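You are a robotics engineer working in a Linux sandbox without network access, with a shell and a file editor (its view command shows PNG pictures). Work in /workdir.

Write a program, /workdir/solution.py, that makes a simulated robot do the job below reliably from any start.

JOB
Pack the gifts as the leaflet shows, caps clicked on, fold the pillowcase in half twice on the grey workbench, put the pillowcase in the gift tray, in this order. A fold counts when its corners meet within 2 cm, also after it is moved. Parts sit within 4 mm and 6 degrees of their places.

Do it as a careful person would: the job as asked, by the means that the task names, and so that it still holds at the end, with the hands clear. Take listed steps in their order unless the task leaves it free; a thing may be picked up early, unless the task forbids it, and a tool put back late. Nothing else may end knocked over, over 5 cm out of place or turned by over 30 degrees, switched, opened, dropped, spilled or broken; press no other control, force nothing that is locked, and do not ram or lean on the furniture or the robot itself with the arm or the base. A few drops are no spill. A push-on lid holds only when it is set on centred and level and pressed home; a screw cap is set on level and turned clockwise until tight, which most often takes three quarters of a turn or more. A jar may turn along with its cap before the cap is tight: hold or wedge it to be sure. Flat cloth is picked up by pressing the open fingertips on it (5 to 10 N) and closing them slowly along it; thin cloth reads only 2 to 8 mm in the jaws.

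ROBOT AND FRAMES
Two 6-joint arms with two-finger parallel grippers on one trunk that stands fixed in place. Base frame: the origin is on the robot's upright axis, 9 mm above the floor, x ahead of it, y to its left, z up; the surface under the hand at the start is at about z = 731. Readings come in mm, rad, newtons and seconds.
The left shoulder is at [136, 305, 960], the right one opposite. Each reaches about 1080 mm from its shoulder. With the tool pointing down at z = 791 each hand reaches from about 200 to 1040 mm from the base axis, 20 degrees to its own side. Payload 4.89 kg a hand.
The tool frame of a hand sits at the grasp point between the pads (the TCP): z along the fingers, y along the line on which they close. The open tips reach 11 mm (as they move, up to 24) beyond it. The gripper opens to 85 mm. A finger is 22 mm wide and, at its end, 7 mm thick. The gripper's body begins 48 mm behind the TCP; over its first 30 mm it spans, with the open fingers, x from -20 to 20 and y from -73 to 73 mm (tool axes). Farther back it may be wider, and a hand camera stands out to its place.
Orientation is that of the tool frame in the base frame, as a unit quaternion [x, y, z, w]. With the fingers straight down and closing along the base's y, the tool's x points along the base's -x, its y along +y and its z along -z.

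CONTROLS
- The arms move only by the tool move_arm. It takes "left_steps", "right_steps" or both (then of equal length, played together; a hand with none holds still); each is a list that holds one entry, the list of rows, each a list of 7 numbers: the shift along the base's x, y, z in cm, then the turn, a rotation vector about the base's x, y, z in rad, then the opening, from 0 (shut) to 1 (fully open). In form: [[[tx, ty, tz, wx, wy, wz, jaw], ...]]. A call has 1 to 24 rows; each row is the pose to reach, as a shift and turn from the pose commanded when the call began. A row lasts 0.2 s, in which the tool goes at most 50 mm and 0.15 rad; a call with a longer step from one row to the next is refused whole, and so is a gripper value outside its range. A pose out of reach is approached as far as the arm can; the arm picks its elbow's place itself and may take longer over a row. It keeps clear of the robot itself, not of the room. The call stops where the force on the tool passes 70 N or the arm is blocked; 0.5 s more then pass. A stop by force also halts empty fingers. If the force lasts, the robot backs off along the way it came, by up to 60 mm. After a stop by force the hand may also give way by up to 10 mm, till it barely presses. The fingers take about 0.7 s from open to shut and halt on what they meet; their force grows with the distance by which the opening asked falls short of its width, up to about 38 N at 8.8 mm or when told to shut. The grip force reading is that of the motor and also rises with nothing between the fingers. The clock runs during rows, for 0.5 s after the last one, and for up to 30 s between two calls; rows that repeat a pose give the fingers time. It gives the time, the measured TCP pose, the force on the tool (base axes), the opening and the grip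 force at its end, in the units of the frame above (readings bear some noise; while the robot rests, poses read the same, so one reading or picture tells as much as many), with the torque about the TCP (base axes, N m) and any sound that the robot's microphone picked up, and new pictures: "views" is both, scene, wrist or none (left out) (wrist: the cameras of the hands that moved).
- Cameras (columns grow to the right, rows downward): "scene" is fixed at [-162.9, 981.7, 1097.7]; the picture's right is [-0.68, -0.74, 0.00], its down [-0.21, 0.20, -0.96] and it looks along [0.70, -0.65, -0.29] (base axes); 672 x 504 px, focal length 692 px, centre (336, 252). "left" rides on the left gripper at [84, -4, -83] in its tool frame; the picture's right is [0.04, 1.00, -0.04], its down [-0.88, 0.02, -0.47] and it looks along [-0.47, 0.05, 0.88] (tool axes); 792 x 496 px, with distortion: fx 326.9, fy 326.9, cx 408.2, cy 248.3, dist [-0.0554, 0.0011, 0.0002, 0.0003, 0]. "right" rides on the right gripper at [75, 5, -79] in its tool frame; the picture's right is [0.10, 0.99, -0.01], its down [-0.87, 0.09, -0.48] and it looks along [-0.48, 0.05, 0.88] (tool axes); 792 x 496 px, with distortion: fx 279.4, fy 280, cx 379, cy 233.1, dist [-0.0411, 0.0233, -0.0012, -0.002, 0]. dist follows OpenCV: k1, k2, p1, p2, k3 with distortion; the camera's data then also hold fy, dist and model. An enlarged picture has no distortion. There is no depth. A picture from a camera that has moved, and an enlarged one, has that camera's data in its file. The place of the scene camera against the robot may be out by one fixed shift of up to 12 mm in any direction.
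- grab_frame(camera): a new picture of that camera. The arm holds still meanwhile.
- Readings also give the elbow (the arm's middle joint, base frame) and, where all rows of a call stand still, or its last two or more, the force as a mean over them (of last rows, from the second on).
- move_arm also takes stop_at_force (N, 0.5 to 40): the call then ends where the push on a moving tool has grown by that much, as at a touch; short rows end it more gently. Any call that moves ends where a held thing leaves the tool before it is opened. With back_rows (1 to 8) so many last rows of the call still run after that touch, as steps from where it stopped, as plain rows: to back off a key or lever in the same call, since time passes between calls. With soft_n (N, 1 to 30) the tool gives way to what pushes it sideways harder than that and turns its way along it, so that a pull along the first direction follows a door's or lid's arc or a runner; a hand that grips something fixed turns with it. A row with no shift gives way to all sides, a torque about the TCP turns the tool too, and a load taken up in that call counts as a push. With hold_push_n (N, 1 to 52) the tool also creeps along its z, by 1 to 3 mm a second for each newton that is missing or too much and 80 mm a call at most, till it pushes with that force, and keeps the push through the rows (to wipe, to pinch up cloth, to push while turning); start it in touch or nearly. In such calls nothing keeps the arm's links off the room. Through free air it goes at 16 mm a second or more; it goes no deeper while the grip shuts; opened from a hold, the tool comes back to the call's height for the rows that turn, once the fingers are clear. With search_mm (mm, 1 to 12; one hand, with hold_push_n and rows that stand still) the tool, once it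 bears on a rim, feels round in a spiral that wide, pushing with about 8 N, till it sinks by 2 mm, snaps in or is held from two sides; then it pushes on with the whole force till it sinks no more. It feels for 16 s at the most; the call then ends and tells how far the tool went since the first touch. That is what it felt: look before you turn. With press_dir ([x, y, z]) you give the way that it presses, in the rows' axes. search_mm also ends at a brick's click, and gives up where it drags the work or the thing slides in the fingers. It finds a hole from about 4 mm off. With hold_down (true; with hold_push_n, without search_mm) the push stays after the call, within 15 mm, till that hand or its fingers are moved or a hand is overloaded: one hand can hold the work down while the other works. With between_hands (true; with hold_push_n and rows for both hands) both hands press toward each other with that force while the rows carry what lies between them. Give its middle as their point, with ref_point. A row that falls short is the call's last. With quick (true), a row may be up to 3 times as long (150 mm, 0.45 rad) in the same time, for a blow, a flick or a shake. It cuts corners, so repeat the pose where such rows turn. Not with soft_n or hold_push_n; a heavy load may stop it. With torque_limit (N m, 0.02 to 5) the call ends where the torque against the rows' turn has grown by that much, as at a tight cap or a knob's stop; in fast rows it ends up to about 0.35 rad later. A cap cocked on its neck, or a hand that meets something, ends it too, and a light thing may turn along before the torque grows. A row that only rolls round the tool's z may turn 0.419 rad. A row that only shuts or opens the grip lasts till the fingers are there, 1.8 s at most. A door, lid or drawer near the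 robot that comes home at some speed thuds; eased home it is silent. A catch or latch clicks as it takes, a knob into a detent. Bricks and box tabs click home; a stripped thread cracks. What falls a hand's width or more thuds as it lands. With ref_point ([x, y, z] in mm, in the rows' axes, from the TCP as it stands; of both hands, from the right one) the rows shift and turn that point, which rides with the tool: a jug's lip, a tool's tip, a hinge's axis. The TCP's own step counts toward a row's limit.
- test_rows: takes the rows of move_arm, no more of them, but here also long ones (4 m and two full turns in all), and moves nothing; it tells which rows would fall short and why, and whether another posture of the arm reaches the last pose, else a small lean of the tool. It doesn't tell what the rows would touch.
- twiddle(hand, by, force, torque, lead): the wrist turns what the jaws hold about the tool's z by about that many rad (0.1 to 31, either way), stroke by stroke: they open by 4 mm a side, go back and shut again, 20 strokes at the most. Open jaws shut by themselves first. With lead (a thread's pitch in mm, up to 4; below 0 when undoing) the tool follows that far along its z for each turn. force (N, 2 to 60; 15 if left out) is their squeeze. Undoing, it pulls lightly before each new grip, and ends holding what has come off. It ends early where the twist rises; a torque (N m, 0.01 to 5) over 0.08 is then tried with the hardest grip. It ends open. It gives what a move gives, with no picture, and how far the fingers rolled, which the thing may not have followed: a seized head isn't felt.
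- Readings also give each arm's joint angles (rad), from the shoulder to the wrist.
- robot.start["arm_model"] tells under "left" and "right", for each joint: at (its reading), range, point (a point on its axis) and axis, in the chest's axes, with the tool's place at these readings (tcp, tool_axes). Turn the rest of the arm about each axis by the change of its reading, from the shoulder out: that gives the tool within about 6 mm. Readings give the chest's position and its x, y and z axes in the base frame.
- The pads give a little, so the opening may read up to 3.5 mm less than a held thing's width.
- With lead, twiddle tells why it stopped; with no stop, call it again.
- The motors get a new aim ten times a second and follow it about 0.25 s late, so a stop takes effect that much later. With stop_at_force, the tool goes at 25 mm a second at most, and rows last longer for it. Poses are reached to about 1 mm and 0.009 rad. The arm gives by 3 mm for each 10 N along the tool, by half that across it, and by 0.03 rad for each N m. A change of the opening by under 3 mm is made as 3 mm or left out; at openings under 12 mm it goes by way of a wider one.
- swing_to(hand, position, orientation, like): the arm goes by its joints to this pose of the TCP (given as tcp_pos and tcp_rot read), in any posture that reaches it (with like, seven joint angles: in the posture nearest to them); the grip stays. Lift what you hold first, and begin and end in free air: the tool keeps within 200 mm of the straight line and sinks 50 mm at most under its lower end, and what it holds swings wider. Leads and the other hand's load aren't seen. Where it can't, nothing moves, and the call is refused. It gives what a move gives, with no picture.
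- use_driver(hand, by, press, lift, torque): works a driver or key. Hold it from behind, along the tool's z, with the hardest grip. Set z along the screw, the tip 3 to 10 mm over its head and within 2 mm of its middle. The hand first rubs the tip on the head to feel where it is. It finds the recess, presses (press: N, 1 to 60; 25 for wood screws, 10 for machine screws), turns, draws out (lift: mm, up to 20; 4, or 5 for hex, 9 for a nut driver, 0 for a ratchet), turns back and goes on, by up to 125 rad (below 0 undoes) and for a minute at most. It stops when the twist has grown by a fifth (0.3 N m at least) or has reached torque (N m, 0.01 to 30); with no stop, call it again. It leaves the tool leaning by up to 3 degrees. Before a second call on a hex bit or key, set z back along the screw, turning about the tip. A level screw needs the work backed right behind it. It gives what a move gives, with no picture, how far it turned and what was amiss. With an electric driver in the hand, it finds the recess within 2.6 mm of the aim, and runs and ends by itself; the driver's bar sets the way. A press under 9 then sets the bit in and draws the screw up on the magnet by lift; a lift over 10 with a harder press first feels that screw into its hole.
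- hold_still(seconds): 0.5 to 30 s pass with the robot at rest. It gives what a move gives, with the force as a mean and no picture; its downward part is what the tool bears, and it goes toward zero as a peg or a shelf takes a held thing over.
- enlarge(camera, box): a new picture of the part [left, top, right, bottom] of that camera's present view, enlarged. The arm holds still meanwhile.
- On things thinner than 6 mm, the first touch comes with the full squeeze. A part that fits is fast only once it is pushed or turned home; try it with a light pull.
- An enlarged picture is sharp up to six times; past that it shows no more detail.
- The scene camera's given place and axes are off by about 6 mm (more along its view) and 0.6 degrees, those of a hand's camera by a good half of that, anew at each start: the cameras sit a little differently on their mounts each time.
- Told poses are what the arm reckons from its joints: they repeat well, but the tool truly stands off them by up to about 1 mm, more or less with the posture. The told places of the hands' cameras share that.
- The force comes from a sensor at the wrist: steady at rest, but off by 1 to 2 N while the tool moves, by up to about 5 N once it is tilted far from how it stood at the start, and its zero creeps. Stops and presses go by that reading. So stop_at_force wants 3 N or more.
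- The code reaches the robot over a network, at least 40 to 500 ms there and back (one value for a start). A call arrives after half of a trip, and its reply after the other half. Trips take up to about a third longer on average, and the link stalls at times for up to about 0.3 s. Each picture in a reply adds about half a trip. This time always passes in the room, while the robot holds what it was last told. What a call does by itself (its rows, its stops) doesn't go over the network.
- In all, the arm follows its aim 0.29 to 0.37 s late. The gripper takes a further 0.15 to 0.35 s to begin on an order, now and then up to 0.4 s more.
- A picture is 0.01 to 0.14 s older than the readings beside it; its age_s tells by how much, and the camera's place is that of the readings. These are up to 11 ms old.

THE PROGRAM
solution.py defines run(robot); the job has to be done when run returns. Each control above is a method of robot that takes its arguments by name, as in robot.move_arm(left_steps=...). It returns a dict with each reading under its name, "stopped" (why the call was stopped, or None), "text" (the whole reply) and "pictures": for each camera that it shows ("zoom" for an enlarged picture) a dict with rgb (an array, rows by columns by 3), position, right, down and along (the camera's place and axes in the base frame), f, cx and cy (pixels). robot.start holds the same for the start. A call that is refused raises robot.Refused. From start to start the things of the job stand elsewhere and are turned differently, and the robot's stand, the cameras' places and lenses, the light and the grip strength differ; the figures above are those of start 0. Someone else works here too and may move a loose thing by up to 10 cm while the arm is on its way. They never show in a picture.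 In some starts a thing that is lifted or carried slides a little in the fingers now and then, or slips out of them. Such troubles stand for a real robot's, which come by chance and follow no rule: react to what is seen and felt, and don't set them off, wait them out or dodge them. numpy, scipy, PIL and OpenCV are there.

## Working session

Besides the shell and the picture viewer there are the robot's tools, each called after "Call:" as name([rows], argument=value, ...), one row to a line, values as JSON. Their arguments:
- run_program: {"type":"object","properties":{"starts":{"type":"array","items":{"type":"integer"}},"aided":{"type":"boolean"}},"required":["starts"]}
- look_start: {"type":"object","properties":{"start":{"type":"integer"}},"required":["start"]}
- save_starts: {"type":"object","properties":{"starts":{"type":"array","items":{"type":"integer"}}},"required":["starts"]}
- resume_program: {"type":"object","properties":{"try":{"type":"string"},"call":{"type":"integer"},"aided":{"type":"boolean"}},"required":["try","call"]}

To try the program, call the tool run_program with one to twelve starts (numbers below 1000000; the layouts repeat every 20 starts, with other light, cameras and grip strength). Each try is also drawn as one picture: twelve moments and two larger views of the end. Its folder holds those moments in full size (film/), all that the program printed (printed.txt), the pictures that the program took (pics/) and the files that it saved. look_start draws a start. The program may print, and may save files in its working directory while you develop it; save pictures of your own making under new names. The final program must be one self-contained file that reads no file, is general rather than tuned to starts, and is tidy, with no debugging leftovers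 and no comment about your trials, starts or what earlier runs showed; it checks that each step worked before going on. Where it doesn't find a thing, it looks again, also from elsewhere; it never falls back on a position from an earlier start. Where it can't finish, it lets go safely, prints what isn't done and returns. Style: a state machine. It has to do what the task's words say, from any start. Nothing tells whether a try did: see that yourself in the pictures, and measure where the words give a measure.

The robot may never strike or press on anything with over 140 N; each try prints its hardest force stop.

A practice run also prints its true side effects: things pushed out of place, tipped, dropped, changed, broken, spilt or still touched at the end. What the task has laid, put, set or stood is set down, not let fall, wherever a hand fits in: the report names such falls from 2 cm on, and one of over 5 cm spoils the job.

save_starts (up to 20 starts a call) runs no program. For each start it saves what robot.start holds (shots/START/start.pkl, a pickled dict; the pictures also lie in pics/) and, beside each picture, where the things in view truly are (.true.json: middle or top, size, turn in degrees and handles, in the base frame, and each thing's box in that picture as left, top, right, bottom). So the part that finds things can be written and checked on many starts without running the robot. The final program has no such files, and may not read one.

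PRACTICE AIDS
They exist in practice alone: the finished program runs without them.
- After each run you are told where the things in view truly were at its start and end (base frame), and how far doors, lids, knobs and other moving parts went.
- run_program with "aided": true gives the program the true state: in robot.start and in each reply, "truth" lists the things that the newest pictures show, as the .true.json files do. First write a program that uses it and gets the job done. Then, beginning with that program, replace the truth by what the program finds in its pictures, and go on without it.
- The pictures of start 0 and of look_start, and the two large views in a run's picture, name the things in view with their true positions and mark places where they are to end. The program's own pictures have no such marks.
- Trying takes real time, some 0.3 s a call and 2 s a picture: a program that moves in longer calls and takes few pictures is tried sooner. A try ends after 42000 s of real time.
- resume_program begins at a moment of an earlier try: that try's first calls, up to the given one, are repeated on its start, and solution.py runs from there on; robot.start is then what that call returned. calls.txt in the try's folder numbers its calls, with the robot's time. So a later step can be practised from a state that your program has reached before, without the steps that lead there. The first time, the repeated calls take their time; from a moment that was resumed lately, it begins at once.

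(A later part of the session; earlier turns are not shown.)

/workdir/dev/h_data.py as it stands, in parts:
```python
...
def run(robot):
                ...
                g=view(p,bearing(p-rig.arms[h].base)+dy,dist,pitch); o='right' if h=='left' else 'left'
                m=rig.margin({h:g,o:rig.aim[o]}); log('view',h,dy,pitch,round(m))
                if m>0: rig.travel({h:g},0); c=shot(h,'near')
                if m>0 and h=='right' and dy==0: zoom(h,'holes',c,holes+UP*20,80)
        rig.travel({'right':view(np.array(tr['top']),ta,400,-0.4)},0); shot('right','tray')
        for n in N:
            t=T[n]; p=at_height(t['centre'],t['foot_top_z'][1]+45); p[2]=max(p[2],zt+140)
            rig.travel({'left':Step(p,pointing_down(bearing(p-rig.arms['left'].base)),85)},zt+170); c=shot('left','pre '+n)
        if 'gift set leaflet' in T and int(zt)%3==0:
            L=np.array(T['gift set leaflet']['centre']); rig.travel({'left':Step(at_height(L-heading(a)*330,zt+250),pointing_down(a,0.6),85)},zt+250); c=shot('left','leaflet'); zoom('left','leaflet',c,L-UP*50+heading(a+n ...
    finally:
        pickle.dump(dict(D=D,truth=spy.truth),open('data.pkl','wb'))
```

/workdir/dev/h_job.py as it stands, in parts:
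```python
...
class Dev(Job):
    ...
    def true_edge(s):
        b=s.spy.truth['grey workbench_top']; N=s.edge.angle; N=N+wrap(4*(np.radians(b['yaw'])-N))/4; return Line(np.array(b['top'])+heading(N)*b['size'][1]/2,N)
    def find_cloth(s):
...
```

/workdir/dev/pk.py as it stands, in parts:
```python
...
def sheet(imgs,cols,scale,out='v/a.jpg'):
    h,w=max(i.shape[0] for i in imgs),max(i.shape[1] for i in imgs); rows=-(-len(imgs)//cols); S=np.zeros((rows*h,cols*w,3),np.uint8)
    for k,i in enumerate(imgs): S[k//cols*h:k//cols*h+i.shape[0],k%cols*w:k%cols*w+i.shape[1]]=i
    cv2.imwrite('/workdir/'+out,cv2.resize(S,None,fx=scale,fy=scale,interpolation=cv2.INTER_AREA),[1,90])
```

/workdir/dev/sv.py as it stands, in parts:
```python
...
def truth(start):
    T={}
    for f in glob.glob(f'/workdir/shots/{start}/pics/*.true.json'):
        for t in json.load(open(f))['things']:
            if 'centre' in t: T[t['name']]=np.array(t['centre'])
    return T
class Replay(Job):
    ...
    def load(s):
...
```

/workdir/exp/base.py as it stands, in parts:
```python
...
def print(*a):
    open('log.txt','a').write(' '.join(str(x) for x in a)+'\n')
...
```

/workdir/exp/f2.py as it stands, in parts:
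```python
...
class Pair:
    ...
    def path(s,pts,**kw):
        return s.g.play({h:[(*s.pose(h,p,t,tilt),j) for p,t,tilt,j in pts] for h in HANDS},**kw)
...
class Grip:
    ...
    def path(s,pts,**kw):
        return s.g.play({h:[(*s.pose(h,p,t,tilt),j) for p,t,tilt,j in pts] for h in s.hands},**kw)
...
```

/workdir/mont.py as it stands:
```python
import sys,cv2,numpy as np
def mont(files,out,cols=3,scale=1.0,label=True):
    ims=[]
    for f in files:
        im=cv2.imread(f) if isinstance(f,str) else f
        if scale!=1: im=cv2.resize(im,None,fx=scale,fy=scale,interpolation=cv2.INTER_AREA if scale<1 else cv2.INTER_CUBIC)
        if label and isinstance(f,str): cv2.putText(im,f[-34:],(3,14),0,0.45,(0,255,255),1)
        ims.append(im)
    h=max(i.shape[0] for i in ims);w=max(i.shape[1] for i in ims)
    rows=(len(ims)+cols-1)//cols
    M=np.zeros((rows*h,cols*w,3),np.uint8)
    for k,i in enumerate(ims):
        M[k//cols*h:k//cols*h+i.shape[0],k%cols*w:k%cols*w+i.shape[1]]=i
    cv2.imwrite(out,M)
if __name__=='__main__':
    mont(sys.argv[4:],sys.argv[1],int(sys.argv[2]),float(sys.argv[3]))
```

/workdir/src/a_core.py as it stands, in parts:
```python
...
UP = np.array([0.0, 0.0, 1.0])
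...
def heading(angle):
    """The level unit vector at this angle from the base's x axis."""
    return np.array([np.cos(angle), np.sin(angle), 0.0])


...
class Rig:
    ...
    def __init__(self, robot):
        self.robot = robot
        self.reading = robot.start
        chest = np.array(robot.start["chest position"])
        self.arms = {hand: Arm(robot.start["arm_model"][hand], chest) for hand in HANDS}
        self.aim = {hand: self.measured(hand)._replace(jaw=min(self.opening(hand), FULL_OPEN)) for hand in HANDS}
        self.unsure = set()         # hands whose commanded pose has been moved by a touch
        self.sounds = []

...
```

View /workdir/v/b.jpg

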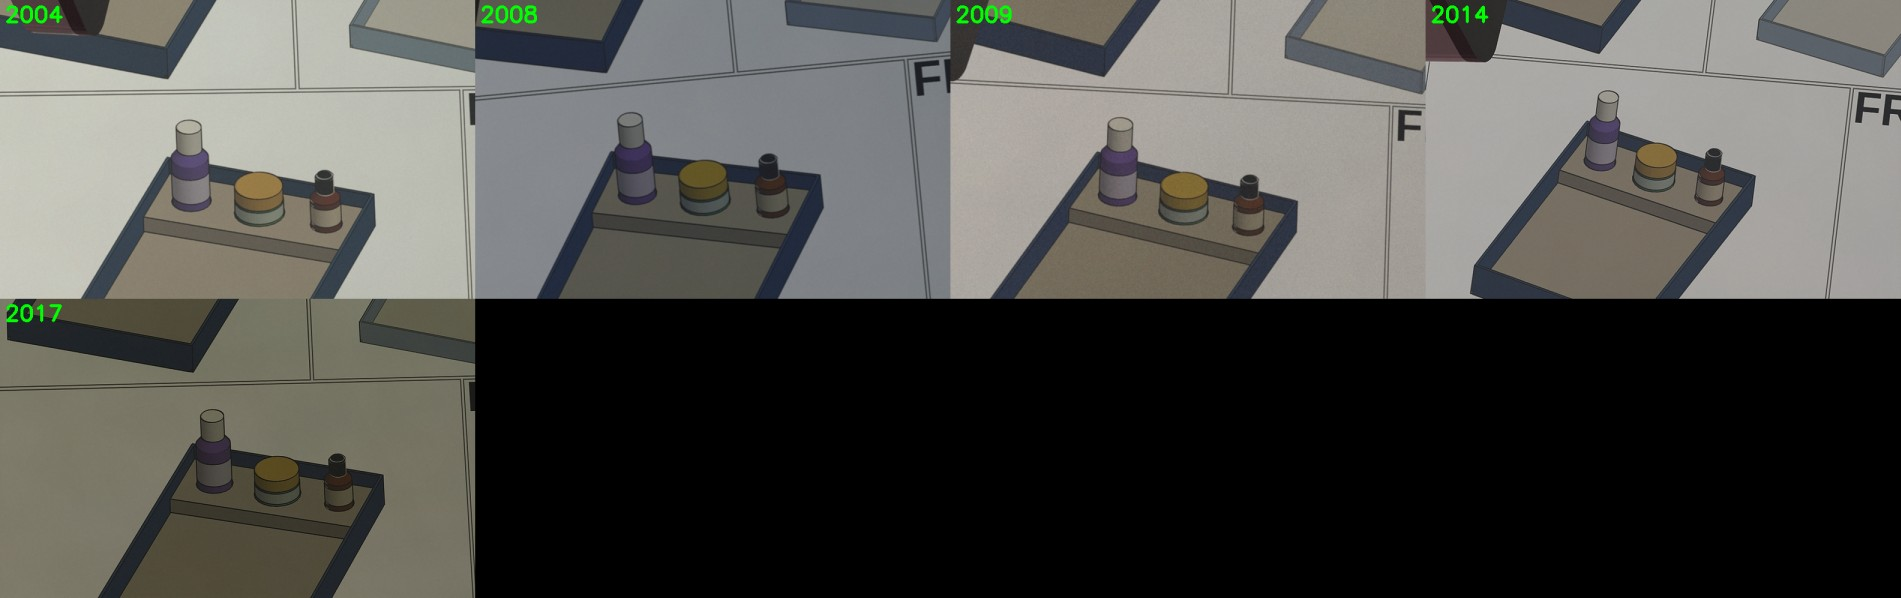

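```bash
cd /workdir; python3 - <<'E'
import sys,json,os; sys.path.insert(0,'dev')
from pk import *
I={}
for d in sorted(glob.glob('shots/*'),key=lambda d:int(d[6:])):
    k=int(d[6:])%20
    if k in I: continue
    T={t['name']+('_top' if 'top' in t else ''):t for f in glob.glob(d+'/pics/*.true.json') for t in json.load(open(f))['things']}
    c=json.load(open(d+'/pics/000_scene.json')); b=T['grey workbench_top']
    p=np.array(T['gift set leaflet']['centre']) if 'gift set leaflet' in T else np.array(b['top'])+heading(np.radians(b['yaw']+90))*200+heading(np.radians(b['yaw']))*90+UP*135
    q=p-c['position']; z=q@c['along']; u,v=c['cx']+c['f']*(q@c['right'])/z,c['cy']+c['f']*(q@c['down'])/z
    im=cv2.resize(cv2.getRectSubPix(cv2.imread(d+'/pics/000_scene.png'),(190,150),(u,v)),None,fx=2,fy=2,interpolation=cv2.INTER_CUBIC)
    im=np.clip(im*(235/np.percentile(im,90)),0,255).astype(np.uint8); cv2.putText(im,str(k),(4,22),0,.8,(0,200,0),2); I[k]=im
print(sorted(I)); sheet([I[k] for k in sorted(I)],5,1,'v/c.jpg')
E
```

```text
[0, 1, 2, 3, 4, 5, 6, 7, 8, 9, 10, 11, 12, 13, 14, 15, 16, 17, 18, 19]
```

View /workdir/v/c.jpg

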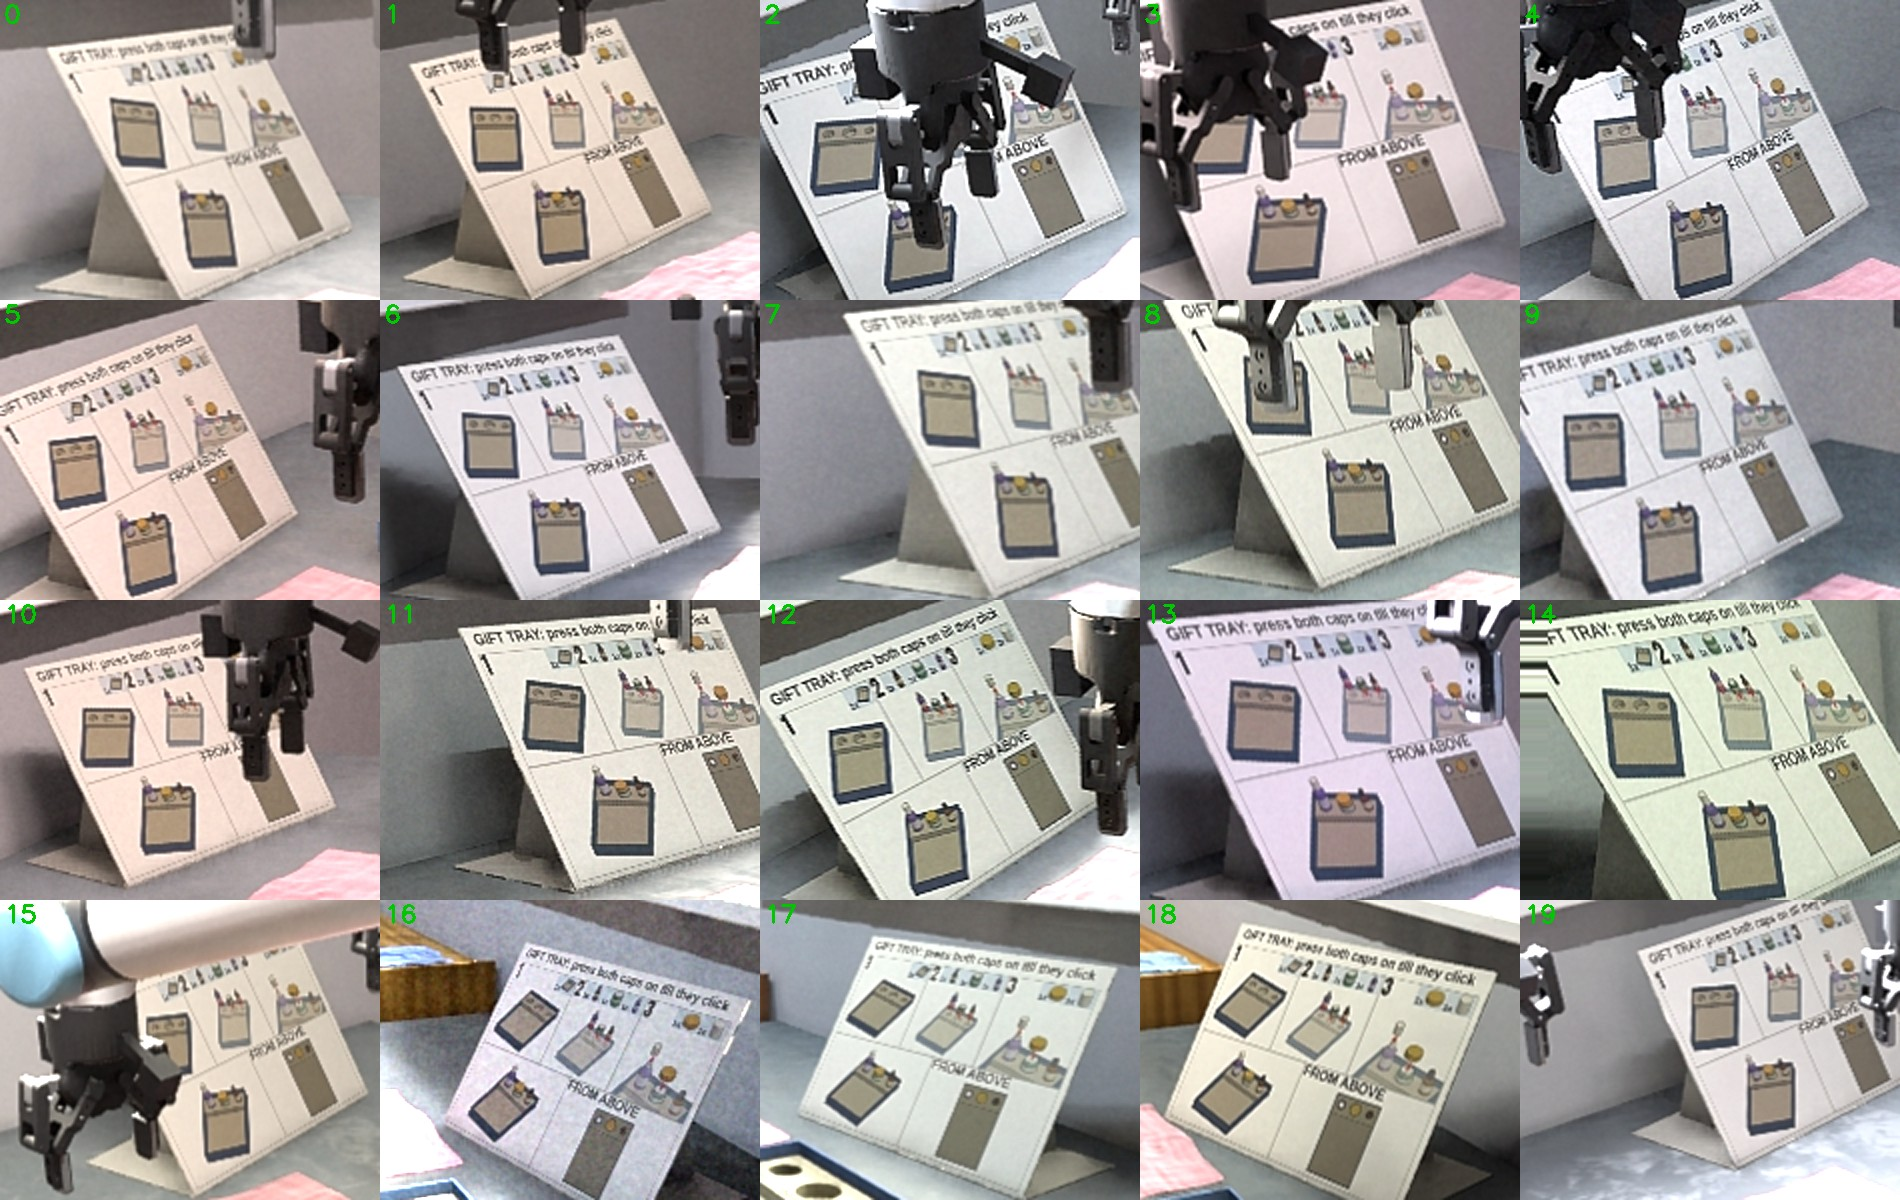

